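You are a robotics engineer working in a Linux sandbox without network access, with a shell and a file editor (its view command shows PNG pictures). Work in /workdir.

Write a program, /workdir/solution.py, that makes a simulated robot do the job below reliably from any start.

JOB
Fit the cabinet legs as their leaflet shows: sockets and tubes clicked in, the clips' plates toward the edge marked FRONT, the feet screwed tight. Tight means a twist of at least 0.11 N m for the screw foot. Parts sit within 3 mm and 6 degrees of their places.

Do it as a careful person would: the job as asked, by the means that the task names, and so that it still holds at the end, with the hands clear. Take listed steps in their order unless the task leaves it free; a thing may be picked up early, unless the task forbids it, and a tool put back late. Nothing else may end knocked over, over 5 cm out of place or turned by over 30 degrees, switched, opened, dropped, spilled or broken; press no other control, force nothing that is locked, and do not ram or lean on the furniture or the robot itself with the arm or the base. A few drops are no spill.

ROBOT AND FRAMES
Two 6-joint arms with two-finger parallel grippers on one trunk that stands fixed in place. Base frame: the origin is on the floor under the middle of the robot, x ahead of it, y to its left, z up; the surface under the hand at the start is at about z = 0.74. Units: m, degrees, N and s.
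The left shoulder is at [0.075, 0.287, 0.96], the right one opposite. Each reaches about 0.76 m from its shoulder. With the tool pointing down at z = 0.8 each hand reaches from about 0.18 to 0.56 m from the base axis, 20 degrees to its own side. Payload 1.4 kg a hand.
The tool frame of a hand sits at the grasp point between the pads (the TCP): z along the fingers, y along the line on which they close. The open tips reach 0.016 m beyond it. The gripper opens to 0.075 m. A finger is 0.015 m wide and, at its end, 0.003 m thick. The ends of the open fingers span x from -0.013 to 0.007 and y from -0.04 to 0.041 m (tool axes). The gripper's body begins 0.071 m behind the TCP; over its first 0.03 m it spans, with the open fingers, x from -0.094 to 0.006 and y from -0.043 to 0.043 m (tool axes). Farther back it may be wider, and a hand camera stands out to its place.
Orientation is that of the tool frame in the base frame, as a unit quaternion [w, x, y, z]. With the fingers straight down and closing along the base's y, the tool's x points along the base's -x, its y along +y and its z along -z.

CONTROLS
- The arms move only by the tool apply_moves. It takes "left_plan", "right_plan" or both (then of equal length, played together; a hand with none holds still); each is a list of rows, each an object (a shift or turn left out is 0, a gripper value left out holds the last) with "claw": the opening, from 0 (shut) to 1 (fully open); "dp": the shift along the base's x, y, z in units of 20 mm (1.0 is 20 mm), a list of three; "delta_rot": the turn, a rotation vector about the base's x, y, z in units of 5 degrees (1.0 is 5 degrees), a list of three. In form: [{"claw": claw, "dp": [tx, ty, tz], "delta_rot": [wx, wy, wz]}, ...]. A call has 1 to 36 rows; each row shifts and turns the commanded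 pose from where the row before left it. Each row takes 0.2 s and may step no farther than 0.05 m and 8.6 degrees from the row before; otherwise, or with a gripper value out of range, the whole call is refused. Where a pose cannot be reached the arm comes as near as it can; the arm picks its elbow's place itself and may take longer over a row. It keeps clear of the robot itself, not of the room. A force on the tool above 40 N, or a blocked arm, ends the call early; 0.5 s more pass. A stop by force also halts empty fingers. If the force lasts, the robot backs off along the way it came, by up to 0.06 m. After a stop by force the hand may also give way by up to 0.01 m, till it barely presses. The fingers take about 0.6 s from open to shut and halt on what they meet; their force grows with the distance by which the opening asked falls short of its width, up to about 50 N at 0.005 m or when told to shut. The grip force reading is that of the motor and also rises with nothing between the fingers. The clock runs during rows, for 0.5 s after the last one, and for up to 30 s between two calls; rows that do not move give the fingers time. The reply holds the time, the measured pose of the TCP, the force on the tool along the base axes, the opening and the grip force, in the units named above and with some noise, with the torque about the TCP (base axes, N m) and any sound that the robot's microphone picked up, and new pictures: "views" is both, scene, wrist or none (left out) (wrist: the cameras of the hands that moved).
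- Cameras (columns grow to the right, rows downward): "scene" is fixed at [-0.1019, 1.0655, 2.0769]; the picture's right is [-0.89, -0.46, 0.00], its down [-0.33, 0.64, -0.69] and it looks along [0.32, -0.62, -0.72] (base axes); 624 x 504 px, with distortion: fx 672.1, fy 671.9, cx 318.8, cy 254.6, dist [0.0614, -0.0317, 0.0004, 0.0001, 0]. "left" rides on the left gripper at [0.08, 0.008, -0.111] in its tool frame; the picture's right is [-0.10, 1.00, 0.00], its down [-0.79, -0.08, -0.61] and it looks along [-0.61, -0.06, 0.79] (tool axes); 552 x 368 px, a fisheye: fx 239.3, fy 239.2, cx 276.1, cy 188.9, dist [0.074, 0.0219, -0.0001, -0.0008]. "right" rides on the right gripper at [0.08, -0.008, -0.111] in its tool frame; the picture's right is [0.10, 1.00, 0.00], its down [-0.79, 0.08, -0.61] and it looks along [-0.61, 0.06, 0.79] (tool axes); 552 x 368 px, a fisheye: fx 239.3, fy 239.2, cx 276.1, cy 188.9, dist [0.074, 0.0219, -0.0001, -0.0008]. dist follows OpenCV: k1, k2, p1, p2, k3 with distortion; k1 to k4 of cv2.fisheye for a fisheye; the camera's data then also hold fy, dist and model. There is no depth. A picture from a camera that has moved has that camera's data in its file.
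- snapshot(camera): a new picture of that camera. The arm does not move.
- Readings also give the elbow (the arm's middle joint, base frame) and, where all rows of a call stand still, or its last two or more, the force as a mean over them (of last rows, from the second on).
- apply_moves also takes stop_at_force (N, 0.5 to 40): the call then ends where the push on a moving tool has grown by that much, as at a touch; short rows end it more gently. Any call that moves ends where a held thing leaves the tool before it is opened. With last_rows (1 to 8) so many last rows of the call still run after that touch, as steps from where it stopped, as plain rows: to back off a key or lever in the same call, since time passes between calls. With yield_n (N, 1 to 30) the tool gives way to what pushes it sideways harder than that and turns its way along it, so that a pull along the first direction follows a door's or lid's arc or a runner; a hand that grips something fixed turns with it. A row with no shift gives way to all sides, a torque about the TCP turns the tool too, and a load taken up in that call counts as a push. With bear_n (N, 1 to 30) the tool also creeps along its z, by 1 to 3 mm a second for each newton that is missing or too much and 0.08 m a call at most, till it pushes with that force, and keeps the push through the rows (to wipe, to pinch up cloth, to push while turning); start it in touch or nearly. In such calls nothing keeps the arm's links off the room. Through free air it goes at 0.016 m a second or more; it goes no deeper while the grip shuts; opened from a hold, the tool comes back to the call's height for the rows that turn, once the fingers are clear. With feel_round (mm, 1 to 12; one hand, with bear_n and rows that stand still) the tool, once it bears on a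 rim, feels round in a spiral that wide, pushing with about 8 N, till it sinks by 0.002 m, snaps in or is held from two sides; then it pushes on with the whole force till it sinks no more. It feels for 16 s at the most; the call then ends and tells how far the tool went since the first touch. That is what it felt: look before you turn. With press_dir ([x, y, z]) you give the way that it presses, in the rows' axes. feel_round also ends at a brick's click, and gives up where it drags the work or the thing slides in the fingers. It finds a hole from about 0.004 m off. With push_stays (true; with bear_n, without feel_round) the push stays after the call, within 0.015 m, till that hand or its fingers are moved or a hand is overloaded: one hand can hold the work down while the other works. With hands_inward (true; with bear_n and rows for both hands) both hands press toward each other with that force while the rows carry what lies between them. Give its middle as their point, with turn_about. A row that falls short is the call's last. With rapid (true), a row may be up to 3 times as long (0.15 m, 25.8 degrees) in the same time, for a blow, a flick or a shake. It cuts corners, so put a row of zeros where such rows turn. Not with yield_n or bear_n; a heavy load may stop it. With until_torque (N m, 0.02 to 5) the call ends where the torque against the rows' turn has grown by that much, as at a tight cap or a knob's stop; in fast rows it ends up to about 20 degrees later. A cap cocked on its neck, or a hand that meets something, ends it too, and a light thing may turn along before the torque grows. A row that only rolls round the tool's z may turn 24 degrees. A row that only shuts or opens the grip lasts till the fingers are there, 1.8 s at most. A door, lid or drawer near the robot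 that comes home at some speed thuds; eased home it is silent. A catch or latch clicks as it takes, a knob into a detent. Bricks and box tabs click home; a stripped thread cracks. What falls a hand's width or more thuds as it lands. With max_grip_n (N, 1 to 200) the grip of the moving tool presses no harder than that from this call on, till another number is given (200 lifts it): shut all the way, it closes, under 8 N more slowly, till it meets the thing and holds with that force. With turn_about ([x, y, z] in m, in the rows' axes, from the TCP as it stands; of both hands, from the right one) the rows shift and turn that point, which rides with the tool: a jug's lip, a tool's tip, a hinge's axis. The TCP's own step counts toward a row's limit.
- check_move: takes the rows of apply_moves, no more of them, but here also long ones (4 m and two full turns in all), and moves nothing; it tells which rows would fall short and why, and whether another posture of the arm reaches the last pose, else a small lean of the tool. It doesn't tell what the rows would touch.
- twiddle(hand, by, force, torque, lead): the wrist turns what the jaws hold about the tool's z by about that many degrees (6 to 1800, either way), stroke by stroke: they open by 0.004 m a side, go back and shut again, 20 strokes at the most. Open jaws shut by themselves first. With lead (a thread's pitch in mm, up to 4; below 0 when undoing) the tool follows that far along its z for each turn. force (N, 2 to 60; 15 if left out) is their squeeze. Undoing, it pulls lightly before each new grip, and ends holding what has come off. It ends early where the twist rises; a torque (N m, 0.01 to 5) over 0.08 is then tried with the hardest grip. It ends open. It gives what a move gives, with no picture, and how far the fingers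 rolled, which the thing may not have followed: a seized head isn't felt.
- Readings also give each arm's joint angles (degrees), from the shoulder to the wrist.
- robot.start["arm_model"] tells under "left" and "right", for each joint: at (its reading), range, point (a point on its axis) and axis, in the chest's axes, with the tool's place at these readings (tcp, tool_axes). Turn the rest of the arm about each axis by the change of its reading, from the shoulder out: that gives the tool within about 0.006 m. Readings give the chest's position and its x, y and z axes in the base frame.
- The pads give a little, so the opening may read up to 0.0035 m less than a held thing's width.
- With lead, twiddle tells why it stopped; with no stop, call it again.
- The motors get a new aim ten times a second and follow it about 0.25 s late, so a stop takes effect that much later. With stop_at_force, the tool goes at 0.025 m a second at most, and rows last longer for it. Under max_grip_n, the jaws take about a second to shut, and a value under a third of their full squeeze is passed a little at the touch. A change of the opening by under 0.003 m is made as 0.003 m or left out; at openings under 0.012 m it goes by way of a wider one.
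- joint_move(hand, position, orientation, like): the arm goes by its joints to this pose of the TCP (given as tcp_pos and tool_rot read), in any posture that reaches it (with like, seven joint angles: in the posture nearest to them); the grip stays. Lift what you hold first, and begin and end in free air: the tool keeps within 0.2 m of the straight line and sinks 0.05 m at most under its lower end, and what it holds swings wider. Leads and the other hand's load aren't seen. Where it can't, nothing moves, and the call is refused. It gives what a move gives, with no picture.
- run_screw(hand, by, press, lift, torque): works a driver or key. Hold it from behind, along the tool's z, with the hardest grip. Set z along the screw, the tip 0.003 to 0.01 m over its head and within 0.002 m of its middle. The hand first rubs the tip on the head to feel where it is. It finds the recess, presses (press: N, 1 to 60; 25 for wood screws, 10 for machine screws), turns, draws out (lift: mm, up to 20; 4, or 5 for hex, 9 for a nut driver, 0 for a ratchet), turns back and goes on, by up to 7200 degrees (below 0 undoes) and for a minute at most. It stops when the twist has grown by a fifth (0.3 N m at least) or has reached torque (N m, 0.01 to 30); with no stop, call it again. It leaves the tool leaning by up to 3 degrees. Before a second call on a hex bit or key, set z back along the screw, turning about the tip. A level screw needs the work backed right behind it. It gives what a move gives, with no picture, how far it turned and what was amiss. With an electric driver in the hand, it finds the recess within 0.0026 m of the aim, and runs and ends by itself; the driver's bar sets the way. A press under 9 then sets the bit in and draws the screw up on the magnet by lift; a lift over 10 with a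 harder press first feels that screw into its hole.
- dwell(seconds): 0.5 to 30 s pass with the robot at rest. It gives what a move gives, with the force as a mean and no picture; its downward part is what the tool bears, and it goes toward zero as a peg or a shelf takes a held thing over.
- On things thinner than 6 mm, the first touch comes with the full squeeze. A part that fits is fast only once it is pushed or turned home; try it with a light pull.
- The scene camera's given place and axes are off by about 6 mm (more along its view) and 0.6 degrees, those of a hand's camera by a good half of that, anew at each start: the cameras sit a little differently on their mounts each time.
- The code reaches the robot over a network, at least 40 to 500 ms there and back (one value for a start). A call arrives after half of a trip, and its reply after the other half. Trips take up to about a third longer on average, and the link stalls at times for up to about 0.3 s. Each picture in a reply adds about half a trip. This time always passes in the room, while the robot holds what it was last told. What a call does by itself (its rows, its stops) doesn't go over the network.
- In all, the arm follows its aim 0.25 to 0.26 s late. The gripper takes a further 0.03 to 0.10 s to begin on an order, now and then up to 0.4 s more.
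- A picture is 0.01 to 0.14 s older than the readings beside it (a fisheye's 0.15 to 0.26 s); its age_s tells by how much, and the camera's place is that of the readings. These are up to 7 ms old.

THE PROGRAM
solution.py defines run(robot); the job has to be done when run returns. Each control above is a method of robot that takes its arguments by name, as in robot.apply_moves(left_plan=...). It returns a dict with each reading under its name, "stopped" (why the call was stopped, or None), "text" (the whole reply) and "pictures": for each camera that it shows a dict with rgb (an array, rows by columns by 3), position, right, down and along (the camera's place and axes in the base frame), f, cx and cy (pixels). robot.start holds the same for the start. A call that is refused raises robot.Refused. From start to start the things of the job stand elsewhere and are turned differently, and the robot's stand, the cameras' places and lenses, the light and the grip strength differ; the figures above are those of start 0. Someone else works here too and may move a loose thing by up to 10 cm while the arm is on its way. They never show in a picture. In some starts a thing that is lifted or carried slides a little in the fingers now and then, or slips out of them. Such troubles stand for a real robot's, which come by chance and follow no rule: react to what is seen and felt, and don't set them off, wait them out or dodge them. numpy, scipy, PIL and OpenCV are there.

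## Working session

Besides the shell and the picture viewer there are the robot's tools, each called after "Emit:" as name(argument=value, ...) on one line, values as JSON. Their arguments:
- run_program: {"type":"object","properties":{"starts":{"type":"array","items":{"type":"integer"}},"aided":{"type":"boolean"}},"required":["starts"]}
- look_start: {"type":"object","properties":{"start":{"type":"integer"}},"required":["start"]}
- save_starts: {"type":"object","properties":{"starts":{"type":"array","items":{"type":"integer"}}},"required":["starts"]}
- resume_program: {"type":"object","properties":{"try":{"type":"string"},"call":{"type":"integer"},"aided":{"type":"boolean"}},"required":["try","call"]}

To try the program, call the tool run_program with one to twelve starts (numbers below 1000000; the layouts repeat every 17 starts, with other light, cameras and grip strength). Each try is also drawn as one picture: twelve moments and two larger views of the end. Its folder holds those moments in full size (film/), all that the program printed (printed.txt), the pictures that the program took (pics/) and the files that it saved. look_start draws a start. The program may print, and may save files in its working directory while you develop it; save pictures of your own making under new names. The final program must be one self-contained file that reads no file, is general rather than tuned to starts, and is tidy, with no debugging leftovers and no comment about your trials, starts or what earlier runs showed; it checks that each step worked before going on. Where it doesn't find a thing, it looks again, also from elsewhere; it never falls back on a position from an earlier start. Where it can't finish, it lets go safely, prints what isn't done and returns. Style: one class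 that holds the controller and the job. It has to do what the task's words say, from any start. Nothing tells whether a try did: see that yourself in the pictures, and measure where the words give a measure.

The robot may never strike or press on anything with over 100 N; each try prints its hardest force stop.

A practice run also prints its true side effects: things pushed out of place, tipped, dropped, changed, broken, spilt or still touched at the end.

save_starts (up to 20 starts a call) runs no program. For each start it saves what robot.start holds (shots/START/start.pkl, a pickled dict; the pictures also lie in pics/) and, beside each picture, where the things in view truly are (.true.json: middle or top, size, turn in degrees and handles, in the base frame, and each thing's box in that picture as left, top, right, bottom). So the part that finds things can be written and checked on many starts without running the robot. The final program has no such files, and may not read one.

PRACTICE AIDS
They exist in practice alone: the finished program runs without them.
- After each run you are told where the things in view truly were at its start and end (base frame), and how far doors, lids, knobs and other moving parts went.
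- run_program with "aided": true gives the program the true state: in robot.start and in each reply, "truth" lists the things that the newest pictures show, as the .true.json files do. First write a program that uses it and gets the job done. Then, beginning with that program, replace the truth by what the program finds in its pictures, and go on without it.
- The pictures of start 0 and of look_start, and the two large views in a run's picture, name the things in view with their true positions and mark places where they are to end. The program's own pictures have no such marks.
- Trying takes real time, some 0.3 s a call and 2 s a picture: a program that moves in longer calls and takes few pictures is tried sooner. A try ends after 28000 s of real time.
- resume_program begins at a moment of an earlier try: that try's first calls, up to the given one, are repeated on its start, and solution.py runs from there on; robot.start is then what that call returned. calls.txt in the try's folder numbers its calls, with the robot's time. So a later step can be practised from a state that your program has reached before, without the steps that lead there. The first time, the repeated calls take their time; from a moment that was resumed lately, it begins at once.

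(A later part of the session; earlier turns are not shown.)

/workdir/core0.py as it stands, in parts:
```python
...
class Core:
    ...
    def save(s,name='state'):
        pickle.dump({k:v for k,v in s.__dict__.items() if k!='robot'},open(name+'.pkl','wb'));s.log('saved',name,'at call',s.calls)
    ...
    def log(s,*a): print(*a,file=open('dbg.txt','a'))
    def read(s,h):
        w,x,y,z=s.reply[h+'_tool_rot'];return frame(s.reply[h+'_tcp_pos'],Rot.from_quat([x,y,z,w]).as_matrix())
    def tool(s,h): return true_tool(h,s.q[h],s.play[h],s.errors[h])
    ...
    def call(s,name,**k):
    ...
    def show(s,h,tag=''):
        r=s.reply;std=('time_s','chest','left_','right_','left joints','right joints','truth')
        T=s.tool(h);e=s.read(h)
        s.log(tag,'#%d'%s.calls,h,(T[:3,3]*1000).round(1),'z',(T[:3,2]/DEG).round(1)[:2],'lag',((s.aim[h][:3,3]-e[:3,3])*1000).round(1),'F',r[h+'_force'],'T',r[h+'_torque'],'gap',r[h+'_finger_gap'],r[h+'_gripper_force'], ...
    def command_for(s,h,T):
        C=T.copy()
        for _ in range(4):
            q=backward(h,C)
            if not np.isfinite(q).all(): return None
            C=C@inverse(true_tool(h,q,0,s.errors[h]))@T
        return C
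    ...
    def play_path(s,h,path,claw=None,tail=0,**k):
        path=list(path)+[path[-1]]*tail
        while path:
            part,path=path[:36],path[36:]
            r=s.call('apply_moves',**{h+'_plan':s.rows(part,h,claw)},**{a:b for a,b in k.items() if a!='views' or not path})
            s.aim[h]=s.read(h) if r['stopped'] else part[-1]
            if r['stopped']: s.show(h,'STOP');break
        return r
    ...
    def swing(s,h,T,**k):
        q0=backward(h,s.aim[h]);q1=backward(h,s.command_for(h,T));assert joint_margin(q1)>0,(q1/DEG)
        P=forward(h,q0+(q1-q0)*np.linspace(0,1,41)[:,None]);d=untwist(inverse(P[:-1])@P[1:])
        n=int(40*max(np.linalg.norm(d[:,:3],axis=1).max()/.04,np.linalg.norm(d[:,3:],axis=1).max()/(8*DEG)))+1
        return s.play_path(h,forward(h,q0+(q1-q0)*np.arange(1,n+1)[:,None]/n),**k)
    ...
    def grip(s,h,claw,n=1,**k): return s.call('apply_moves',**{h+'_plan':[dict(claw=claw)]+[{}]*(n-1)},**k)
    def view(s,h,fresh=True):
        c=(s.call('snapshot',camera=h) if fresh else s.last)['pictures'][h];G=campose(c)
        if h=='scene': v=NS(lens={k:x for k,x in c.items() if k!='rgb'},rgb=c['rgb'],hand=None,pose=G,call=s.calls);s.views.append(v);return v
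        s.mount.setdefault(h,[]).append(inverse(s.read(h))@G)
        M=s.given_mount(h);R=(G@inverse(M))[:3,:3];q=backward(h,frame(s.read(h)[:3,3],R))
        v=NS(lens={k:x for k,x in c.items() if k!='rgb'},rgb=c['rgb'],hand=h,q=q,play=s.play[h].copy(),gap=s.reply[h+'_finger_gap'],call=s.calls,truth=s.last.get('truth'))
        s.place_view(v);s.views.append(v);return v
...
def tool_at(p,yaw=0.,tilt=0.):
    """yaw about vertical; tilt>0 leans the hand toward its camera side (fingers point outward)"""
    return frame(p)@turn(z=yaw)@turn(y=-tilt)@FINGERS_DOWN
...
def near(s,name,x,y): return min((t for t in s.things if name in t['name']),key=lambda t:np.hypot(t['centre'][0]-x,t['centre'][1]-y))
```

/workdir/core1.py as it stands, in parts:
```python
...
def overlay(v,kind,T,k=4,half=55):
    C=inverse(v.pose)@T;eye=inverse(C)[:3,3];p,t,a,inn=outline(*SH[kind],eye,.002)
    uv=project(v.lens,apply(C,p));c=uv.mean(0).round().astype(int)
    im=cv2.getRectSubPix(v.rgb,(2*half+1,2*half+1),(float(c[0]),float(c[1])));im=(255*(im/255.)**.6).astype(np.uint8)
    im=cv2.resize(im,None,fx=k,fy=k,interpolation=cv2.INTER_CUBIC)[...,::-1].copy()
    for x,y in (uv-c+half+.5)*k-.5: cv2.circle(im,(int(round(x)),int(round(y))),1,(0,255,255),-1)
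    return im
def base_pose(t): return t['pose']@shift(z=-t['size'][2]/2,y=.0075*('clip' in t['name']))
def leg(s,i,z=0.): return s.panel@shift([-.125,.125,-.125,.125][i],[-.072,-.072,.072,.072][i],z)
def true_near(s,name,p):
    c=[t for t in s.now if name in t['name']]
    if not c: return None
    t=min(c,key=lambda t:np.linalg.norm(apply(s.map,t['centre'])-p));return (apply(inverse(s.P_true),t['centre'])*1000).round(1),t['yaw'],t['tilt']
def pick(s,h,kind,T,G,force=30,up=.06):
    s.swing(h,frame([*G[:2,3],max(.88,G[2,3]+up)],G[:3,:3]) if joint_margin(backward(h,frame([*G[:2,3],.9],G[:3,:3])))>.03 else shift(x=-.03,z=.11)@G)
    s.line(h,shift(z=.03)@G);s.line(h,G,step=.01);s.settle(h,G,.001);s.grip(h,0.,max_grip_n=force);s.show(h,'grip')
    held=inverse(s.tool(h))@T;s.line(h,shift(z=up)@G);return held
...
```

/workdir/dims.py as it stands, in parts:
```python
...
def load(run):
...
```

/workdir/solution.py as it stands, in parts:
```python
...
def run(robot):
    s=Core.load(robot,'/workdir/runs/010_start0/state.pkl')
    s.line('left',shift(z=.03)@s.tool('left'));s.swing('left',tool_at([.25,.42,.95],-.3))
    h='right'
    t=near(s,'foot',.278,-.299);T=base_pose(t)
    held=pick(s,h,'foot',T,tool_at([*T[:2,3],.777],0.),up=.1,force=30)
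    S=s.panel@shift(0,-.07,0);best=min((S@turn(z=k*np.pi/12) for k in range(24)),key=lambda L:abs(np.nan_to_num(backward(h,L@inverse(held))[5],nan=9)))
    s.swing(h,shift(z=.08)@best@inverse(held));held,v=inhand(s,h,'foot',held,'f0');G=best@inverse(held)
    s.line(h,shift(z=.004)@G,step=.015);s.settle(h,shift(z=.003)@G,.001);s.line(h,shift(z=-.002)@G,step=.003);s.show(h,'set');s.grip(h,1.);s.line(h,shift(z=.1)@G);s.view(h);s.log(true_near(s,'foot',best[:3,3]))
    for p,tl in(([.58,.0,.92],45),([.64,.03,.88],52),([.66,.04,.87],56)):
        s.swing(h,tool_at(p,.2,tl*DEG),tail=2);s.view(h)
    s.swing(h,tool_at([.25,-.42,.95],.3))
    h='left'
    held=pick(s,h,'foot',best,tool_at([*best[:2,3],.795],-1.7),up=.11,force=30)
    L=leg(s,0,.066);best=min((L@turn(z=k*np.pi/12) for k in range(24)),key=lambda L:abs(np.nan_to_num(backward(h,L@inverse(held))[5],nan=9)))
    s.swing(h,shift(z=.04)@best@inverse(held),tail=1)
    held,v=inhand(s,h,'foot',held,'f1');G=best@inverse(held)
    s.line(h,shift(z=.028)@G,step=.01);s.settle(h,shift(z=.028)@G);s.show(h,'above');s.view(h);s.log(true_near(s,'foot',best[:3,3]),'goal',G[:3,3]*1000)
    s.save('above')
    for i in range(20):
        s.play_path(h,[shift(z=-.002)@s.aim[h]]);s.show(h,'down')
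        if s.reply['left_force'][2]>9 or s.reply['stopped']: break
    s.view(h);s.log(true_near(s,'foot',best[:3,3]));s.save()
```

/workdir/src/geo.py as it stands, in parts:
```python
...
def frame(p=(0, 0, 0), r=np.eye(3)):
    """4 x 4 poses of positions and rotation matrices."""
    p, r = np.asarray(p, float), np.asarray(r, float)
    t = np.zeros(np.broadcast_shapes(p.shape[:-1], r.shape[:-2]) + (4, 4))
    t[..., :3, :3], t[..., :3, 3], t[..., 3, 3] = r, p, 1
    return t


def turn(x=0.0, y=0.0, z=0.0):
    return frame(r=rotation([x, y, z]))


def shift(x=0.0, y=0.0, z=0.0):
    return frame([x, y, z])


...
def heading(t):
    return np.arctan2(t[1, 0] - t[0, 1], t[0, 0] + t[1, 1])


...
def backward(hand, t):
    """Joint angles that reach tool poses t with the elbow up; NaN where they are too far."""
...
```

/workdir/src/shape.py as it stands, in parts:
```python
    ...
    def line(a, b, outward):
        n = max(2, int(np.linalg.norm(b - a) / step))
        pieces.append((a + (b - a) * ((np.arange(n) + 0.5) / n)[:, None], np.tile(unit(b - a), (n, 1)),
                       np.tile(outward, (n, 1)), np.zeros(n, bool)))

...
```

```bash
cd /workdir && R=$(ls -d runs/* | tail -1); cat $R/dbg.txt | cut -c1-200; ls $R/pics/*png
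```

```text
grip #163 right [ 284.2 -296.5  776.3] z [0.2 0.4] lag [ 0.8 -1.5 -0.9] F [-1.5, -1.2, 0.1] T [0.04, 0.0, 0.01] gap 0.0 27.9 t 222.2 []
inhand foot 0.04 [-0.43  0.76 -1.18 -0.04 -1.33 -0.  ] [1.04 0.42 1.78 0.57 2.73 0.  ]
set #170 right [358.1  13.8 793.2] z [-0.9 -0.8] lag [-0.8  0.7 -1.7] F [1.8, 2.0, 1.1] T [-0.1, 0.01, 0.05] gap 0.0 28.2 t 231.2 []
(array([323.6, 180.1,   1. ]), 65.0, 0)
grip #186 left [358.3  13.2 794.2] z [ 0.  -0.3] lag [ 1.9 -0.3  0.3] F [0.6, -0.7, 1.9] T [-0.03, 0.07, 0.01] gap 0.0 11.5 t 255.8 []
inhand foot 0.04 [ 0.56 -0.11 -0.29  0.    0.59  0.  ] [1.04 0.47 2.4  0.57 3.31 0.  ]
above #194 left [380.8 137.5 887.1] z [ 0.9 -0.3] lag [ 1.9 -2.3  2.1] F [-0.2, 0.3, -1.8] T [0.03, 0.09, -0.03] gap 0.0 11.3 t 265.2 []
(array([323.6, 180.1,   1. ]), 65.0, 0) goal [381.0158 137.3166 859.9533]
saved above at call 195
down #196 left [381.1 137.3 886.9] z [ 0.9 -0.3] lag [ 1.6 -1.9  0.4] F [3.9, -1.8, 0.6] T [0.04, 0.07, -0.08] gap 0.0 11.8 t 266.2 []
down #197 left [380.9 137.4 885.3] z [ 1.  -0.3] lag [ 1.8 -2.1  0.1] F [4.2, -1.9, 1.0] T [0.03, 0.07, -0.05] gap 0.0 11.7 t 267.1 []
down #198 left [381.8 136.9 884.9] z [ 1.2 -0.4] lag [ 1.  -1.4 -1.4] F [0.4, -0.1, 1.6] T [0.01, 0.03, -0.04] gap 0.0 11.5 t 267.9 []
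down #199 left [381.9 136.8 882.7] z [ 1.3 -0.5] lag [ 0.9 -1.4 -1. ] F [-1.0, 1.3, 1.8] T [0.02, 0.06, -0.04] gap 0.0 11.8 t 268.7 []
down #200 left [382.4 136.7 880.6] z [ 1.3 -0.5] lag [ 0.6 -1.  -0.9] F [0.5, -0.3, 2.7] T [0.02, 0.04, -0.07] gap 0.0 11.6 t 269.5 []
down #201 left [381.9 137.  878.8] z [ 1.3 -0.5] lag [ 0.8 -1.8 -1.1] F [-0.6, 0.8, 3.2] T [0.0, 0.08, -0.01] gap 0.0 11.5 t 270.3 []
down #202 left [382.3 137.  876.6] z [ 1.1 -0.4] lag [ 0.4 -1.7 -1. ] F [-0.8, 0.3, 2.5] T [0.01, 0.06, -0.06] gap 0.0 12.1 t 271.2 []
down #203 left [382.  137.1 874.8] z [ 1.1 -0.4] lag [ 0.7 -1.9 -1.1] F [-0.1, 0.0, 2.9] T [0.01, 0.04, -0.05] gap 0.0 11.7 t 272.0 []
down #204 left [382.7 137.5 872.9] z [ 1.3 -0.4] lag [ 0.2 -1.9 -1.2] F [-0.1, -0.6, 3.2] T [0.05, 0.06, -0.09] gap 0.0 12.0 t 272.8 []
down #205 left [382.7 137.5 871.5] z [ 1.3 -0.4] lag [ 0.3 -1.7 -1.8] F [-0.9, 0.3, 2.2] T [0.02, 0.05, -0.09] gap 0.0 11.4 t 273.6 []
down #206 left [382.7 137.4 869.4] z [ 1.3 -0.4] lag [ 0.4 -1.5 -1.7] F [-0.3, 1.4, 2.2] T [0.03, 0.06, -0.06] gap 0.0 10.9 t 274.4 []
down #207 left [382.6 137.4 867.6] z [ 1.3 -0.4] lag [ 0.6 -1.3 -1.9] F [0.0, 0.4, 2.9] T [0.03, 0.05, -0.02] gap 0.0 11.5 t 275.2 []
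down #208 left [382.3 137.5 865.4] z [ 1.2 -0.4] lag [ 0.7 -1.7 -1.7] F [-0.4, 0.2, 2.7] T [0.02, 0.09, -0.04] gap 0.0 11.7 t 276.0 []
down #209 left [382.4 137.4 863.9] z [ 1.2 -0.4] lag [ 0.6 -1.5 -2.2] F [-2.4, 1.5, 3.4] T [0.02, 0.01, -0.04] gap 0.0 11.9 t 276.8 []
down #210 left [382.4 137.4 863.6] z [ 1.2 -0.4] lag [ 0.5 -1.8 -3.9] F [0.0, 0.7, 6.9] T [0.02, -0.01, -0.06] gap 0.0 11.4 t 277.8 []
down #211 left [381.  138.  860.7] z [ 1.  -0.3] lag [ 2.  -2.1 -3. ] F [-0.7, 0.2, 4.8] T [0.02, 0.02, -0.06] gap 0.0 12.0 t 278.6 []
down #212 left [380.6 138.1 859.4] z [ 0.9 -0.3] lag [ 2.5 -2.1 -3.7] F [-3.8, 2.1, 7.1] T [-0.04, -0.09, -0.05] gap 0.0 11.6 t 279.4 []
down #213 left [380.6 138.2 858.8] z [ 0.8 -0.2] lag [ 2.6 -2.3 -5.2] F [-1.7, 0.7, 11.5] T [-0.04, -0.19, -0.03] gap 0.0 12.0 t 280.2 []
(array([323.6, 180.1,   1. ]), 65.0, 0)
saved state at call 214
runs/011_start0/pics/192_left.png
runs/011_start0/pics/204_right.png
runs/011_start0/pics/211_right.png
runs/011_start0/pics/213_right.png
runs/011_start0/pics/216_right.png
runs/011_start0/pics/218_right.png
runs/011_start0/pics/229_left.png
runs/011_start0/pics/236_left.png
runs/011_start0/pics/256_left.png
```

```bash
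cd /workdir && python3 - <<'EOF'
import cv2,numpy as np
a=cv2.imread('runs/011_start0/pics/216_right.png');b=cv2.imread('runs/011_start0/pics/218_right.png')
im=np.vstack([cv2.resize(x[:260,60:500],None,fx=2.6,fy=2.6,interpolation=cv2.INTER_CUBIC) for x in(a,b)])
cv2.imwrite('pics/m.png',(255*(im/255.)**.6).astype(np.uint8))
EOF
```

```text
(no output)
```

View /workdir/pics/m.png

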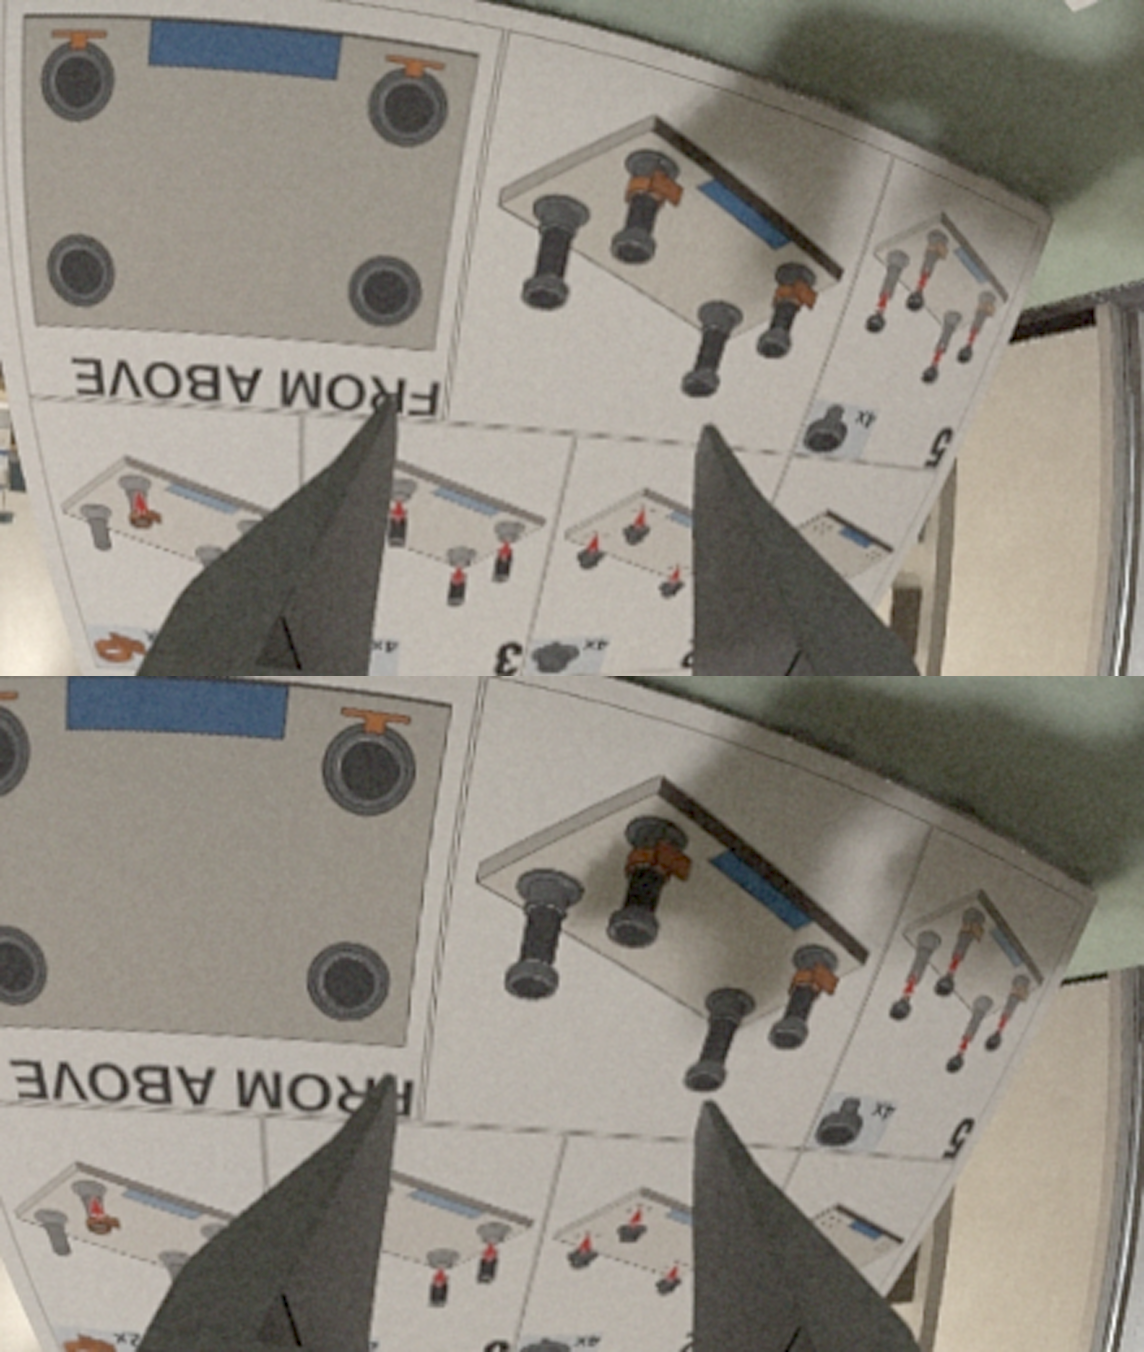

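```bash
cd /workdir && python3 - <<'EOF'
s=open('solution.py').read()
s=s.replace("t=near(s,'foot',.278,-.299)","t=near(s,'foot',.537,-.353)").replace("tool_at([*T[:2,3],.777],0.)","tool_at([*T[:2,3],.777],1.6)")
import re
s=re.sub(r"    for p,tl in.*\n.*\n","",s)
open('solution.py','w').write(s)
EOF
```

```text
(no output)
```

Emit:
resume_program(try="010_start0", call=156, aided=true)

```text
start 0: the program ran to its end; ended at 282 s after 58 calls; force stops 0; side effects: wl leg0 is still touched; picture: runs/012_start0/film.png
truly, at the start (base frame, m): cabinet floor panel middle [0.422, -0.001, 0.749], turned -101.0 degrees; plinth clip middle [0.289, 0.318, 0.751], turned 157.0 degrees; plinth clip middle [0.277, 0.241, 0.751], turned -96.0 degrees; leg socket middle [0.58, 0.339, 0.759], turned -115.0 degrees; leg tube middle [0.445, 0.237, 0.782], turned -73.0 degrees; screw foot middle [0.278, -0.299, 0.759], turned -65.0 degrees; leg socket middle [0.634, -0.274, 0.759], turned -96.0 degrees; leg tube middle [0.454, 0.308, 0.782], turned -85.0 degrees; screw foot middle [0.537, -0.353, 0.759], turned 65.0 degrees; leg socket middle [0.568, 0.247, 0.759], turned -81.0 degrees; leg tube middle [0.373, 0.271, 0.782], turned -88.0 degrees; screw foot middle [0.549, -0.438, 0.759], turned -87.0 degrees; leg socket middle [0.521, -0.259, 0.759], turned 128.0 degrees; leg tube middle [0.368, 0.341, 0.782], turned -71.0 degrees; screw foot middle [0.418, -0.415, 0.759], turned 55.0 degrees; green lever breaker middle [0.375, -0.49, 0.778], turned -93.0 degrees
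truly, at the end (base frame, m): cabinet floor panel middle [0.422, -0.001, 0.749], turned -101.0 degrees; plinth clip middle [0.368, 0.137, 0.797], turned -101.0 degrees; plinth clip middle [0.277, 0.241, 0.751], turned -96.0 degrees; leg socket middle [0.58, 0.339, 0.759], turned -115.0 degrees; leg tube middle [0.376, 0.135, 0.805], turned -55.0 degrees; screw foot middle [0.278, -0.299, 0.759], turned -65.0 degrees; leg socket middle [0.634, -0.274, 0.759], turned -96.0 degrees; leg tube middle [0.454, 0.308, 0.782], turned -85.0 degrees; screw foot middle [0.637, -0.369, 0.757], turned 74.0 degrees; leg socket middle [0.376, 0.135, 0.767], turned -11.0 degrees; leg tube middle [0.373, 0.271, 0.782], turned -88.0 degrees; screw foot middle [0.549, -0.438, 0.759], turned -87.0 degrees; leg socket middle [0.521, -0.259, 0.759], turned 128.0 degrees; leg tube middle [0.368, 0.341, 0.782], turned -71.0 degrees; screw foot middle [0.418, -0.415, 0.759], turned 55.0 degrees; green lever breaker middle [0.375, -0.49, 0.778], turned -93.0 degrees
```

```bash
cd /workdir && R=$(ls -d runs/* | tail -1); cat $R/dbg.txt | cut -c1-170
```

```text
grip #166 right [ 544.8 -350.   777. ] z [0.4 0.1] lag [ 0.4 -1.2  1.9] F [6.4, 0.4, -1.6] T [0.06, 0.01, -0.09] gap 0.0 27.7 t 227.3 []
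inhand foot 0.04 [ 1.24  0.74 -1.3  -0.04  0.41 -0.  ] [0.99 0.45 1.99 0.57 2.66 0.  ]
set #175 right [359.9  13.1 792.4] z [0.7 0.2] lag [ 1.3 -0.2 -0.8] F [0.4, -0.4, 0.2] T [-0.03, 0.03, 0.05] gap 0.0 28.0 t 238.6 []
(array([320. , -84.5,   1. ]), -65.0, 0)
grip #187 left [357.3  16.5 792.2] z [-0.   0.4] lag [ 1.1 -1.   3.5] F [2.6, -2.1, -1.4] T [-0.06, 0.04, 0.05] gap 0.0 11.9 t 258.3 []
inhand foot 0.07 [ 2.16  0.84 -3.58 -0.07 -1.15 -0.  ] [0.73 0.58 1.59 0.57 3.14 0.  ]
above #195 left [379.4 135.2 882.5] z [-1.4  0.3] lag [-0.2 -2.6 -0.3] F [-3.3, 1.6, 0.2] T [0.07, -0.03, 0.01] gap 0.0 11.5 t 267.7 []
(array([320. , -84.5,   1. ]), -65.0, 0) goal [378.5698 135.7864 854.584 ]
saved above at call 196
down #197 left [378.7 135.4 881.2] z [-1.5  0.4] lag [ 0.6 -2.7 -1. ] F [0.8, -0.1, 2.6] T [0.09, 0.07, -0.02] gap 0.0 11.9 t 268.8 []
down #198 left [379.4 135.  879.8] z [-1.4  0.3] lag [-0.  -2.3 -1.2] F [-1.0, -0.6, 2.5] T [0.09, 0.07, 0.01] gap 0.0 11.3 t 269.6 []
down #199 left [379.  135.3 877.8] z [-1.4  0.3] lag [ 0.2 -2.9 -1.2] F [-0.1, 0.0, 2.4] T [0.08, 0.03, 0.01] gap 0.0 11.7 t 270.4 []
down #200 left [379.6 135.1 875.7] z [-1.4  0.3] lag [-0.3 -2.6 -1.1] F [-0.8, 0.9, 2.6] T [0.09, 0.01, 0.02] gap 0.0 11.6 t 271.2 []
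down #201 left [379.  135.3 873.5] z [-1.4  0.3] lag [ 0.3 -2.7 -0.9] F [-0.1, 0.0, 1.5] T [0.06, 0.03, -0.01] gap 0.0 11.8 t 272.0 []
down #202 left [378.9 135.4 872.3] z [-1.4  0.3] lag [ 0.4 -2.8 -1.7] F [-1.1, 1.0, 1.5] T [0.1, 0.04, 0.0] gap 0.0 10.9 t 272.8 []
down #203 left [379.4 135.1 870.4] z [-1.4  0.3] lag [-0.1 -2.5 -1.8] F [0.4, -0.6, 2.3] T [0.07, 0.02, -0.01] gap 0.0 11.1 t 273.6 []
down #204 left [378.9 135.4 868.4] z [-1.4  0.3] lag [ 0.4 -2.8 -1.8] F [-0.4, 0.3, 3.5] T [0.07, 0.03, 0.0] gap 0.0 11.6 t 274.4 []
down #205 left [379.  135.1 866.4] z [-1.4  0.3] lag [ 0.5 -2.1 -1.8] F [-0.6, 0.2, 3.6] T [0.08, 0.04, -0.01] gap 0.0 11.9 t 275.2 []
down #206 left [379.3 135.2 864.1] z [-1.4  0.3] lag [-0.1 -2.8 -1.5] F [-0.1, 0.1, 3.4] T [0.09, 0.04, 0.01] gap 0.0 11.7 t 276.0 []
down #207 left [378.9 135.4 861.9] z [-1.4  0.3] lag [ 0.4 -2.7 -1.3] F [-0.5, 0.3, 2.5] T [0.07, 0.05, 0.0] gap 0.0 11.6 t 276.8 []
down #208 left [378.5 135.5 860.1] z [-1.4  0.3] lag [ 0.9 -2.7 -1.5] F [-0.8, 0.3, 2.2] T [0.06, 0.05, 0.02] gap 0.0 12.0 t 277.6 []
down #209 left [378.7 135.5 859.2] z [-1.5  0.3] lag [ 0.7 -2.7 -2.6] F [-2.8, 1.5, 4.6] T [0.04, -0.09, 0.01] gap 0.0 12.1 t 278.5 []
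down #210 left [378.1 135.8 858. ] z [-1.7  0.4] lag [ 1.3 -3.1 -3.4] F [-0.3, 1.2, 7.1] T [0.0, -0.1, 0.03] gap 0.0 11.7 t 279.3 []
down #211 left [377.  136.2 856.9] z [-1.9  0.5] lag [ 2.6 -3.2 -4.3] F [-0.6, 0.4, 7.8] T [0.02, -0.03, -0.02] gap 0.0 12.2 t 280.1 []
down #212 left [376.  136.7 855.3] z [-2.   0.5] lag [ 3.4 -4.  -4.8] F [-0.6, 0.9, 8.3] T [-0.01, -0.07, 0.01] gap 0.0 12.2 t 281.0 []
down #213 left [375.9 136.9 854.8] z [-2.   0.5] lag [ 3.4 -4.4 -6.3] F [0.9, -0.2, 11.8] T [-0.02, -0.05, 0.05] gap 0.0 11.8 t 281.8 []
(array([320. , -84.5,   1. ]), -65.0, 0)
saved state at call 214
```

```bash
cd /workdir && python3 - <<'EOF'
s=open('solution.py').read()
s=s.replace("    S=s.panel@shift(0,-.07,0)","""    if s.reply['right_finger_gap']<.01:
        s.grip(h,1.);t=near(s,'foot',.278,-.299);T=base_pose(t);held=pick(s,h,'foot',T,tool_at([*T[:2,3],.777],0.),up=.1,force=30)
    assert s.reply['right_finger_gap']>.01
    S=s.panel@shift(0,-.07,0)""")
open('solution.py','w').write(s)
EOF
```

```text
(no output)
```

Emit:
resume_program(try="010_start0", call=156, aided=true)

```text
start 0: the program ran to its end; ended at 281 s after 53 calls; force stops 0; side effects: wl foot0 is still touched; picture: runs/013_start0/film.png
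truly, at the start (base frame, m): cabinet floor panel middle [0.422, -0.001, 0.749], turned -101.0 degrees; plinth clip middle [0.289, 0.318, 0.751], turned 157.0 degrees; plinth clip middle [0.277, 0.241, 0.751], turned -96.0 degrees; leg socket middle [0.58, 0.339, 0.759], turned -115.0 degrees; leg tube middle [0.445, 0.237, 0.782], turned -73.0 degrees; screw foot middle [0.278, -0.299, 0.759], turned -65.0 degrees; leg socket middle [0.634, -0.274, 0.759], turned -96.0 degrees; leg tube middle [0.454, 0.308, 0.782], turned -85.0 degrees; screw foot middle [0.537, -0.353, 0.759], turned 65.0 degrees; leg socket middle [0.568, 0.247, 0.759], turned -81.0 degrees; leg tube middle [0.373, 0.271, 0.782], turned -88.0 degrees; screw foot middle [0.549, -0.438, 0.759], turned -87.0 degrees; leg socket middle [0.521, -0.259, 0.759], turned 128.0 degrees; leg tube middle [0.368, 0.341, 0.782], turned -71.0 degrees; screw foot middle [0.418, -0.415, 0.759], turned 55.0 degrees; green lever breaker middle [0.375, -0.49, 0.778], turned -93.0 degrees
truly, at the end (base frame, m): cabinet floor panel middle [0.422, -0.001, 0.749], turned -101.0 degrees; plinth clip middle [0.368, 0.137, 0.797], turned -101.0 degrees; plinth clip middle [0.277, 0.241, 0.751], turned -96.0 degrees; leg socket middle [0.58, 0.339, 0.759], turned -115.0 degrees; leg tube middle [0.376, 0.135, 0.805], turned -55.0 degrees; screw foot middle [0.376, 0.135, 0.858], turned 50.0 degrees; leg socket middle [0.634, -0.274, 0.759], turned -96.0 degrees; leg tube middle [0.454, 0.308, 0.782], turned -85.0 degrees; screw foot middle [0.637, -0.369, 0.757], turned 74.0 degrees; leg socket middle [0.375, 0.135, 0.767], turned -11.0 degrees; leg tube middle [0.373, 0.271, 0.782], turned -88.0 degrees; screw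 foot middle [0.549, -0.438, 0.759], turned -87.0 degrees; leg socket middle [0.521, -0.259, 0.759], turned 128.0 degrees; leg tube middle [0.368, 0.341, 0.782], turned -71.0 degrees; screw foot middle [0.418, -0.415, 0.759], turned 55.0 degrees; green lever breaker middle [0.375, -0.49, 0.778], turned -93.0 degrees
```

```bash
cd /workdir && R=$(ls -d runs/* | tail -1); cat $R/dbg.txt | cut -c1-170
```

```text
grip #166 right [ 543.1 -350.5  776.9] z [-0.1 -0.2] lag [ 1.6 -1.5  1.2] F [5.9, -0.4, -0.7] T [0.05, 0.06, -0.03] gap 0.0 28.1 t 227.3 []
grip #173 right [ 286.1 -297.7  776.3] z [ 0.5 -0.1] lag [-1.7  0.3 -0.7] F [2.1, -1.6, 0.7] T [0.02, -0.02, 0.09] gap 0.047 29.5 t 238.9 []
inhand foot 1.0 [ 1.41 -0.34 -0.56  0.27 -1.05 -0.  ] [0.17 0.06 0.27 0.35 0.36 0.  ]
set #179 right [362.1  16.6 794.7] z [-0.4  0. ] lag [-1.2 -0.5 -2.7] F [-0.2, 0.0, 2.1] T [-0.04, 0.01, 0.03] gap 0.047 29.1 t 247.2 []
(array([  0. , -68.2,  19. ]), -25.0, 0)
grip #191 left [357.5  14.4 793.7] z [-0.   0.1] lag [ 1.5 -0.7  1.3] F [2.5, -3.3, -0.1] T [-0.04, 0.09, 0.04] gap 0.0467 30.3 t 264.9 []
inhand foot 0.9 [ 0.12  0.24 -0.7   0.1  -0.94  0.  ] [0.21 0.06 0.31 0.34 0.37 0.  ]
above #199 left [380.  136.9 886. ] z [-1.   0.6] lag [-1.6 -1.9  0.5] F [4.1, -2.5, 1.2] T [0.04, 0.0, -0.04] gap 0.0467 30.4 t 274.5 []
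(array([-123.7,  -70.9,  111. ]), 50.0, 1) goal [379.0475 136.7275 859.0105]
saved above at call 200
down #201 left [377.5 138.  883.8] z [-1.4  0.8] lag [ 0.9 -2.9  0.8] F [5.7, -2.5, 0.4] T [0.08, 0.02, -0.02] gap 0.0467 29.9 t 275.5 []
down #202 left [378.1 137.5 881.6] z [-1.2  0.5] lag [ 0.2 -2.4  0.7] F [5.6, -2.8, 1.0] T [0.04, 0.04, -0.02] gap 0.0467 29.7 t 276.3 []
down #203 left [378.6 137.2 880.7] z [-1.   0.4] lag [-0.3 -2.2 -0.2] F [6.0, -2.1, 0.7] T [0.03, 0.02, -0.03] gap 0.0467 30.0 t 277.1 []
down #204 left [378.5 137.7 878.7] z [-1.   0.3] lag [-0.3 -2.8 -0.4] F [2.6, -0.1, 1.0] T [0.07, 0.03, -0.01] gap 0.0467 30.0 t 277.9 []
down #205 left [378.7 137.5 878.5] z [-0.9  0.3] lag [-0.3 -2.4 -1.9] F [-0.1, 1.5, 1.8] T [0.07, 0.07, -0.03] gap 0.0467 30.2 t 278.7 []
down #206 left [378.7 137.6 876.2] z [-0.8  0.3] lag [-0.4 -2.7 -1.4] F [0.3, 0.0, 1.8] T [0.09, 0.03, -0.03] gap 0.0467 29.7 t 279.5 []
down #207 left [379.1 137.4 874.6] z [-0.8  0.3] lag [-0.7 -2.3 -1.8] F [-0.9, 0.3, 3.1] T [0.07, -0.09, -0.02] gap 0.0467 30.2 t 280.3 []
down #208 left [379.1 137.6 874.3] z [-0.8  0.3] lag [-0.8 -2.7 -3.5] F [5.2, -3.3, 9.9] T [0.02, -0.13, -0.01] gap 0.0467 30.1 t 281.1 []
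(array([-124.7,  -71.1,  100. ]), 50.0, 0)
saved state at call 209
```

```bash
cd /workdir && cat > solution.py <<'EOF'
import sys;sys.path.insert(0,'/workdir')
from core1 import *
def run(robot):
    s=Core.load(robot,'/workdir/runs/013_start0/state.pkl');h='left';p=leg(s,0,.09)[:3,3]
    for i in range(10):
        r=s.call('twiddle',hand=h,by=360,lead=2,force=15);s.show(h,'tw');s.aim[h]=s.read(h)
        s.view(h);s.log(true_near(s,'foot',p),true_near(s,'tube',p),s.q[h]/DEG)
        if r['stopped']: s.log(r['stopped']);break
    s.save()
EOF
```

```text
(no output)
```

Emit:
resume_program(try="013_start0", call=209, aided=true)

```text
start 0: the program ran to its end; ended at 316 s after 2 calls; force stops 0; side effects: wl foot0 is still touched; picture: runs/014_start0/film.png
truly, at the start (base frame, m): cabinet floor panel middle [0.422, -0.001, 0.749], turned -101.0 degrees; plinth clip middle [0.289, 0.318, 0.751], turned 157.0 degrees; plinth clip middle [0.277, 0.241, 0.751], turned -96.0 degrees; leg socket middle [0.58, 0.339, 0.759], turned -115.0 degrees; leg tube middle [0.445, 0.237, 0.782], turned -73.0 degrees; screw foot middle [0.278, -0.299, 0.759], turned -65.0 degrees; leg socket middle [0.634, -0.274, 0.759], turned -96.0 degrees; leg tube middle [0.454, 0.308, 0.782], turned -85.0 degrees; screw foot middle [0.537, -0.353, 0.759], turned 65.0 degrees; leg socket middle [0.568, 0.247, 0.759], turned -81.0 degrees; leg tube middle [0.373, 0.271, 0.782], turned -88.0 degrees; screw foot middle [0.549, -0.438, 0.759], turned -87.0 degrees; leg socket middle [0.521, -0.259, 0.759], turned 128.0 degrees; leg tube middle [0.368, 0.341, 0.782], turned -71.0 degrees; screw foot middle [0.418, -0.415, 0.759], turned 55.0 degrees; green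 lever breaker middle [0.375, -0.49, 0.778], turned -93.0 degrees
truly, at the end (base frame, m): cabinet floor panel middle [0.422, -0.001, 0.749], turned -101.0 degrees; plinth clip middle [0.368, 0.136, 0.797], turned -101.0 degrees; plinth clip middle [0.277, 0.241, 0.751], turned -96.0 degrees; leg socket middle [0.58, 0.339, 0.759], turned -115.0 degrees; leg tube middle [0.376, 0.134, 0.805], turned -55.0 degrees; screw foot middle [0.376, 0.134, 0.858], turned -57.0 degrees; leg socket middle [0.634, -0.274, 0.759], turned -96.0 degrees; leg tube middle [0.454, 0.308, 0.782], turned -85.0 degrees; screw foot middle [0.637, -0.369, 0.757], turned 74.0 degrees; leg socket middle [0.376, 0.135, 0.767], turned -11.0 degrees; leg tube middle [0.373, 0.271, 0.782], turned -88.0 degrees; screw foot middle [0.549, -0.438, 0.759], turned -87.0 degrees; leg socket middle [0.521, -0.259, 0.759], turned 128.0 degrees; leg tube middle [0.368, 0.341, 0.782], turned -71.0 degrees; screw foot middle [0.418, -0.415, 0.759], turned 55.0 degrees; green lever breaker middle [0.375, -0.49, 0.778], turned -93.0 degrees
```

```bash
cd /workdir && R=$(ls -d runs/* | tail -1); cat $R/dbg.txt | cut -c1-420
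```

```text
tw #210 left [382.8 137.5 873. ] z [-1.5  1. ] lag [-4.5 -5.4 -2.2] F [0.2, -0.8, 0.1] T [0.0, -0.02, 0.05] gap 0.0474 11.9 t 315.6 ['fingers rolled: 113.0', 'strokes: 5', 'stopped: the arm has no room for the strokes']
(array([-123.7,  -70.9,  100. ]), -57.0, 1) (array([-123.7,  -70.9,   47. ]), -55.0, 1) [-33.6503  21.1316 104.474   56.6334  89.6879 110.4525]
the arm has no room for the strokes
saved state at call 211
```

```bash
cd /workdir && cat > solution.py <<'EOF'
import sys;sys.path.insert(0,'/workdir')
from core1 import *
def about(p,a,dz=0.): return frame(p+dz*UP)@turn(z=a)@frame(-p)
def run(robot):
    s=Core.load(robot,'/workdir/runs/013_start0/state.pkl');h='left';p=leg(s,0,.09)[:3,3]
    p=s.tool(h)[:3,3];z=p[2];yaw=heading(s.tool(h)@FINGERS_DOWN);s.log('yaw',yaw/DEG)
    at=lambda a,z:s.command_for(h,tool_at([p[0],p[1],z],yaw+a*DEG))
    a=0
    for i in range(9):
        for b in np.linspace(a,-90,4)[1:]:
            n=int(abs(a-b)/7)+1;s.play_path(h,[at(x,z-.004) for x in np.linspace(a,b,n+1)[1:]]);a=b;s.show(h,'tw')
        s.view(h);s.log(true_near(s,'foot',p),true_near(s,'tube',p))
        z=s.tool(h)[2,3];s.play_path(h,[at(a,z)]);s.grip(h,.8)
        s.play_path(h,[at(x,z) for x in np.linspace(-90,90,27)[1:]]);a=90;s.grip(h,0.,max_grip_n=15)
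        s.save('s%d'%i)
EOF
```

```text
(no output)
```

Emit:
resume_program(try="013_start0", call=209, aided=true)

```text
start 0: the program ran to its end; ended at 437 s after 72 calls; force stops 0; side effects: wl foot0 is still touched; picture: runs/015_start0/film.png
truly, at the start (base frame, m): cabinet floor panel middle [0.422, -0.001, 0.749], turned -101.0 degrees; plinth clip middle [0.289, 0.318, 0.751], turned 157.0 degrees; plinth clip middle [0.277, 0.241, 0.751], turned -96.0 degrees; leg socket middle [0.58, 0.339, 0.759], turned -115.0 degrees; leg tube middle [0.445, 0.237, 0.782], turned -73.0 degrees; screw foot middle [0.278, -0.299, 0.759], turned -65.0 degrees; leg socket middle [0.634, -0.274, 0.759], turned -96.0 degrees; leg tube middle [0.454, 0.308, 0.782], turned -85.0 degrees; screw foot middle [0.537, -0.353, 0.759], turned 65.0 degrees; leg socket middle [0.568, 0.247, 0.759], turned -81.0 degrees; leg tube middle [0.373, 0.271, 0.782], turned -88.0 degrees; screw foot middle [0.549, -0.438, 0.759], turned -87.0 degrees; leg socket middle [0.521, -0.259, 0.759], turned 128.0 degrees; leg tube middle [0.368, 0.341, 0.782], turned -71.0 degrees; screw foot middle [0.418, -0.415, 0.759], turned 55.0 degrees; green lever breaker middle [0.375, -0.49, 0.778], turned -93.0 degrees
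truly, at the end (base frame, m): cabinet floor panel middle [0.422, -0.001, 0.749], turned -101.0 degrees; plinth clip middle [0.368, 0.137, 0.797], turned -101.0 degrees; plinth clip middle [0.277, 0.241, 0.751], turned -96.0 degrees; leg socket middle [0.58, 0.339, 0.759], turned -115.0 degrees; leg tube middle [0.375, 0.135, 0.805], turned -55.0 degrees; screw foot middle [0.375, 0.136, 0.847], turned 50.0 degrees; leg socket middle [0.634, -0.274, 0.759], turned -96.0 degrees; leg tube middle [0.454, 0.308, 0.782], turned -85.0 degrees; screw foot middle [0.637, -0.369, 0.757], turned 74.0 degrees; leg socket middle [0.375, 0.135, 0.767], turned -11.0 degrees; leg tube middle [0.373, 0.271, 0.782], turned -88.0 degrees; screw foot middle [0.549, -0.438, 0.759], turned -87.0 degrees; leg socket middle [0.521, -0.259, 0.759], turned 128.0 degrees; leg tube middle [0.368, 0.341, 0.782], turned -71.0 degrees; screw foot middle [0.418, -0.415, 0.759], turned 55.0 degrees; green lever breaker middle [0.375, -0.49, 0.778], turned -93.0 degrees
```

```bash
cd /workdir && R=$(ls -d runs/* | tail -1); grep -v saved $R/dbg.txt | cut -c1-200
```

```text
yaw -22.11815608280127
tw #210 left [378.  138.5 873.5] z [0.1 0.3] lag [ 0.6 -0.7 -3.3] F [5.4, -3.1, 10.8] T [-0.01, 0.06, 0.07] gap 0.0467 29.6 t 282.9 []
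tw #211 left [378.7 139.4 873.4] z [0.2 0.2] lag [ 0.1 -1.1 -3.2] F [3.5, -4.3, 10.1] T [-0.09, 0.02, 0.09] gap 0.0467 30.2 t 284.6 []
tw #212 left [378.7 139.2 873.2] z [0.3 0.1] lag [ 0.1 -1.  -3.1] F [2.5, -1.9, 9.8] T [-0.17, 0.05, 0.1] gap 0.0467 30.2 t 286.2 []
(array([-124.5,  -72.1,  100. ]), -39.0, 0) (array([-124.5,  -72.1,   47. ]), -55.0, 0)
tw #218 left [380.1 138.1 870.4] z [-0.1  0.2] lag [-0.3  0.  -1.1] F [-5.0, 2.2, 0.6] T [0.2, 0.1, 0.09] gap 0.0469 10.7 t 299.2 []
tw #219 left [380.1 138.4 870.3] z [0.3 0. ] lag [-0.8 -0.2 -0.8] F [3.6, -2.8, 3.8] T [0.05, -0.13, 0.07] gap 0.047 10.6 t 301.6 []
tw #220 left [379.  139.2 869.8] z [ 0.4 -0.1] lag [ 0.1 -0.5 -0.7] F [3.2, -4.3, 3.6] T [-0.03, -0.07, 0.08] gap 0.047 11.2 t 304.1 []
(array([-125.5,  -72.3,   98. ]), 142.0, 0) (array([-124.5,  -72.1,   47. ]), -55.0, 0)
tw #226 left [379.4 138.6 866.7] z [-0.2  0.2] lag [ 0.4 -0.6 -0.7] F [-6.1, 2.4, 0.0] T [0.12, -0.1, 0.05] gap 0.0467 13.0 t 316.8 []
tw #227 left [378.9 138.1 866.8] z [0.2 0.2] lag [ 0.4 -0.7 -0.8] F [4.4, -3.9, 4.8] T [0.03, -0.03, 0.09] gap 0.0467 13.6 t 319.2 []
tw #228 left [379.7 139.4 865.9] z [0.3 0.1] lag [-0.9 -1.2 -0.3] F [3.8, -3.6, 2.2] T [0.02, -0.17, 0.07] gap 0.0467 13.3 t 321.7 []
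(array([-125.7,  -71.3,   97. ]), -36.0, 1) (array([-124.7,  -71.1,   47. ]), -55.0, 1)
tw #234 left [379.7 138.4 863.4] z [-0.2  0.2] lag [ 0.1 -0.3 -1.4] F [-6.7, 2.6, -0.6] T [0.04, -0.05, 0.07] gap 0.0467 8.9 t 334.1 []
tw #235 left [378.9 138.6 863.3] z [0.1 0. ] lag [ 0.  -0.7 -1.2] F [4.2, -3.8, 3.4] T [0.0, -0.11, 0.09] gap 0.0467 9.6 t 336.5 []
tw #236 left [379.2 139.6 862.5] z [ 0.3 -0.1] lag [-0.4 -1.4 -0.8] F [3.9, -3.8, 3.0] T [-0.01, -0.1, 0.08] gap 0.0467 8.9 t 338.9 []
(array([-125.7,  -71.3,   95. ]), 145.0, 1) (array([-124.7,  -71.1,   47. ]), -55.0, 1)
tw #242 left [379.7 138.6 859.7] z [-0.1  0.2] lag [-0.  -0.9 -1.1] F [-6.8, 2.4, 1.5] T [0.11, -0.08, 0.08] gap 0.0459 13.0 t 351.7 []
tw #243 left [378.5 138.4 859.6] z [0.2 0.2] lag [ 0.2 -0.6 -0.9] F [5.3, -4.0, 4.1] T [0.0, -0.08, 0.05] gap 0.0459 12.7 t 354.1 []
tw #244 left [379.9 139.8 858.8] z [0.3 0.1] lag [-0.9 -1.3 -0.4] F [3.2, -3.1, 2.9] T [-0.02, -0.19, 0.04] gap 0.0459 12.8 t 356.6 []
(array([-125.7,  -71.3,   94. ]), -34.0, 1) (array([-124.7,  -71.1,   47. ]), -55.0, 1)
tw #250 left [379.7 137.9 856. ] z [0.1 0.3] lag [-0.1 -0.4 -1. ] F [-6.8, 1.9, 0.5] T [0.03, 0.02, 0.05] gap 0.0458 12.2 t 369.2 []
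tw #251 left [380.6 139.2 855.7] z [0.2 0.2] lag [-0.9 -1.1 -0.7] F [5.2, -4.0, 3.1] T [0.02, -0.2, 0.04] gap 0.0458 11.7 t 371.7 []
tw #252 left [380.2 139.5 855.5] z [ 0.2 -0.1] lag [-1.2 -0.9 -0.8] F [1.4, -1.0, 1.5] T [-0.07, -0.24, 0.07] gap 0.0458 12.2 t 374.1 []
(array([-125.9,  -70.3,   92. ]), 148.0, 1) (array([-124.7,  -71.1,   47. ]), -55.0, 1)
tw #258 left [379.3 138.4 854.4] z [ 0.1 -0.1] lag [ 0.5 -0.3 -2.8] F [-4.9, 3.1, 5.1] T [0.04, 0.01, 0.11] gap 0.0459 13.9 t 386.8 []
tw #259 left [379.3 138.5 854.4] z [-0.  -0.1] lag [ 0.2 -0.8 -2.7] F [4.4, -3.2, 6.3] T [-0.07, -0.04, 0.07] gap 0.0459 13.6 t 389.2 []
tw #260 left [378.8 139.6 853.5] z [ 0.  -0.1] lag [-0.1 -1.5 -2.3] F [3.5, -2.8, 5.5] T [-0.08, 0.05, 0.05] gap 0.0459 13.8 t 391.7 []
(array([-125.5,  -72.3,   91. ]), -31.0, 0) (array([-124.5,  -72.1,   47. ]), -55.0, 0)
tw #266 left [379.8 138.2 851.6] z [0.1 0. ] lag [-0.3 -0.8 -1.8] F [-6.5, 2.6, 0.8] T [0.09, 0.07, 0.06] gap 0.0459 13.2 t 404.4 []
tw #267 left [379.4 139.2 851.1] z [ 0.3 -0.1] lag [-0.6 -1.2 -1.3] F [-1.3, -0.6, 0.9] T [0.09, -0.16, 0.1] gap 0.0459 13.3 t 406.9 []
tw #268 left [379.6 139.9 850.6] z [ 0.3 -0.2] lag [-0.6 -1.2 -1.1] F [3.1, -4.3, 4.7] T [-0.01, -0.07, 0.06] gap 0.0459 13.9 t 409.3 []
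(array([-125.7,  -71.3,   89. ]), 150.0, 1) (array([-124.7,  -71.1,   47. ]), -55.0, 1)
tw #274 left [379.  137.9 849.2] z [ 0.2 -0.1] lag [ 0.5 -0.5 -2.3] F [-5.9, 2.3, 3.1] T [0.1, 0.11, 0.04] gap 0.0459 13.0 t 422.0 []
tw #275 left [380.1 137.1 847.4] z [ 0.3 -0.4] lag [-0.4  1.1 -0.6] F [3.9, -3.5, 3.5] T [0.08, 0.08, 0.38] gap 0.0456 12.6 t 424.4 []
tw #276 left [378.  141.2 846.2] z [ 0.2 -0.3] lag [ 0.6 -3.1  0.2] F [4.7, -3.0, 0.0] T [-0.02, 0.03, 0.49] gap 0.0462 15.2 t 426.9 []
(array([-125.5,  -72.3,   89. ]), 50.0, 1) (array([-124.5,  -72.1,   47. ]), -55.0, 1)
```

```bash
cd /workdir && grep saved runs/015_start0/dbg.txt | tail -3 && cat > solution.py <<'EOF'
import sys;sys.path.insert(0,'/workdir')
from core1 import *
def run(robot):
    s=Core.load(robot,'/workdir/runs/015_start0/s7.pkl');h='left'
    p=s.tool(h)[:3,3];z=.858;yaw=-22.118*DEG
    at=lambda a,z:s.command_for(h,tool_at([.3795,.1385,z],yaw+a*DEG))
    s.grip(h,.8);s.play_path(h,[at(90,z)],tail=1);s.grip(h,0.,max_grip_n=45)
    s.play_path(h,[at(x,z-.001) for x in np.linspace(90,40,9)[1:]])
    for x in np.arange(35,-90,-5):
        s.play_path(h,[at(x,z-.001)]);s.show(h,'tw %d %.1f'%(x,(heading(s.tool(h)@FINGERS_DOWN)-yaw)/DEG))
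        if x%20==0: s.view(h);s.log(true_near(s,'foot',p),true_near(s,'tube',p))
    s.grip(h,1.);s.line(h,shift(z=.05)@s.tool(h));s.swing(h,tool_at([.25,.40,.95],-.3))
    s.swing('right',tool_at([.36,.04,.86],1.3,75*DEG),tail=2);v=s.view('right');cv2.imwrite('side.png',overlay(v,'foot',leg(s,0,.070),k=4,half=90))
EOF
python3 -c "
from core1 import *
print(backward('right',tool_at([.36,.04,.86],1.3,75*DEG))/DEG)"
```

```text
saved s6 at call 265
saved s7 at call 273
saved s8 at call 281
[ 37.0193  27.4635 139.4457 -58.2553  54.0165 -11.2189]
```

Emit:
resume_program(try="015_start0", call=273, aided=true)

```text
start 0: the program ran to its end; ended at 457 s after 40 calls; force stops 0; side effects: none; picture: runs/016_start0/film.png
truly, at the start (base frame, m): cabinet floor panel middle [0.422, -0.001, 0.749], turned -101.0 degrees; plinth clip middle [0.289, 0.318, 0.751], turned 157.0 degrees; plinth clip middle [0.277, 0.241, 0.751], turned -96.0 degrees; leg socket middle [0.58, 0.339, 0.759], turned -115.0 degrees; leg tube middle [0.445, 0.237, 0.782], turned -73.0 degrees; screw foot middle [0.278, -0.299, 0.759], turned -65.0 degrees; leg socket middle [0.634, -0.274, 0.759], turned -96.0 degrees; leg tube middle [0.454, 0.308, 0.782], turned -85.0 degrees; screw foot middle [0.537, -0.353, 0.759], turned 65.0 degrees; leg socket middle [0.568, 0.247, 0.759], turned -81.0 degrees; leg tube middle [0.373, 0.271, 0.782], turned -88.0 degrees; screw foot middle [0.549, -0.438, 0.759], turned -87.0 degrees; leg socket middle [0.521, -0.259, 0.759], turned 128.0 degrees; leg tube middle [0.368, 0.341, 0.782], turned -71.0 degrees; screw foot middle [0.418, -0.415, 0.759], turned 55.0 degrees; green lever breaker middle [0.375, -0.49, 0.778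], turned -93.0 degrees
truly, at the end (base frame, m): cabinet floor panel middle [0.264, 0.047, 0.749], turned -172.0 degrees; plinth clip middle [0.376, 0.144, 0.797], turned -171.0 degrees; plinth clip middle [0.277, 0.241, 0.751], turned -96.0 degrees; leg socket middle [0.58, 0.339, 0.759], turned -115.0 degrees; leg tube middle [0.377, 0.136, 0.805], turned -126.0 degrees; screw foot middle [0.377, 0.137, 0.847], turned -20.0 degrees; leg socket middle [0.634, -0.274, 0.759], turned -96.0 degrees; leg tube middle [0.454, 0.308, 0.782], turned -85.0 degrees; screw foot middle [0.637, -0.369, 0.757], turned 74.0 degrees; leg socket middle [0.377, 0.136, 0.767], turned -82.0 degrees; leg tube middle [0.373, 0.271, 0.782], turned -88.0 degrees; screw foot middle [0.549, -0.438, 0.759], turned -87.0 degrees; leg socket middle [0.521, -0.259, 0.759], turned 128.0 degrees; leg tube middle [0.368, 0.341, 0.782], turned -71.0 degrees; screw foot middle [0.418, -0.415, 0.759], turned 55.0 degrees; thick pine block middle [0.395, -0.28, 0.753], turned -90.0 degrees
```

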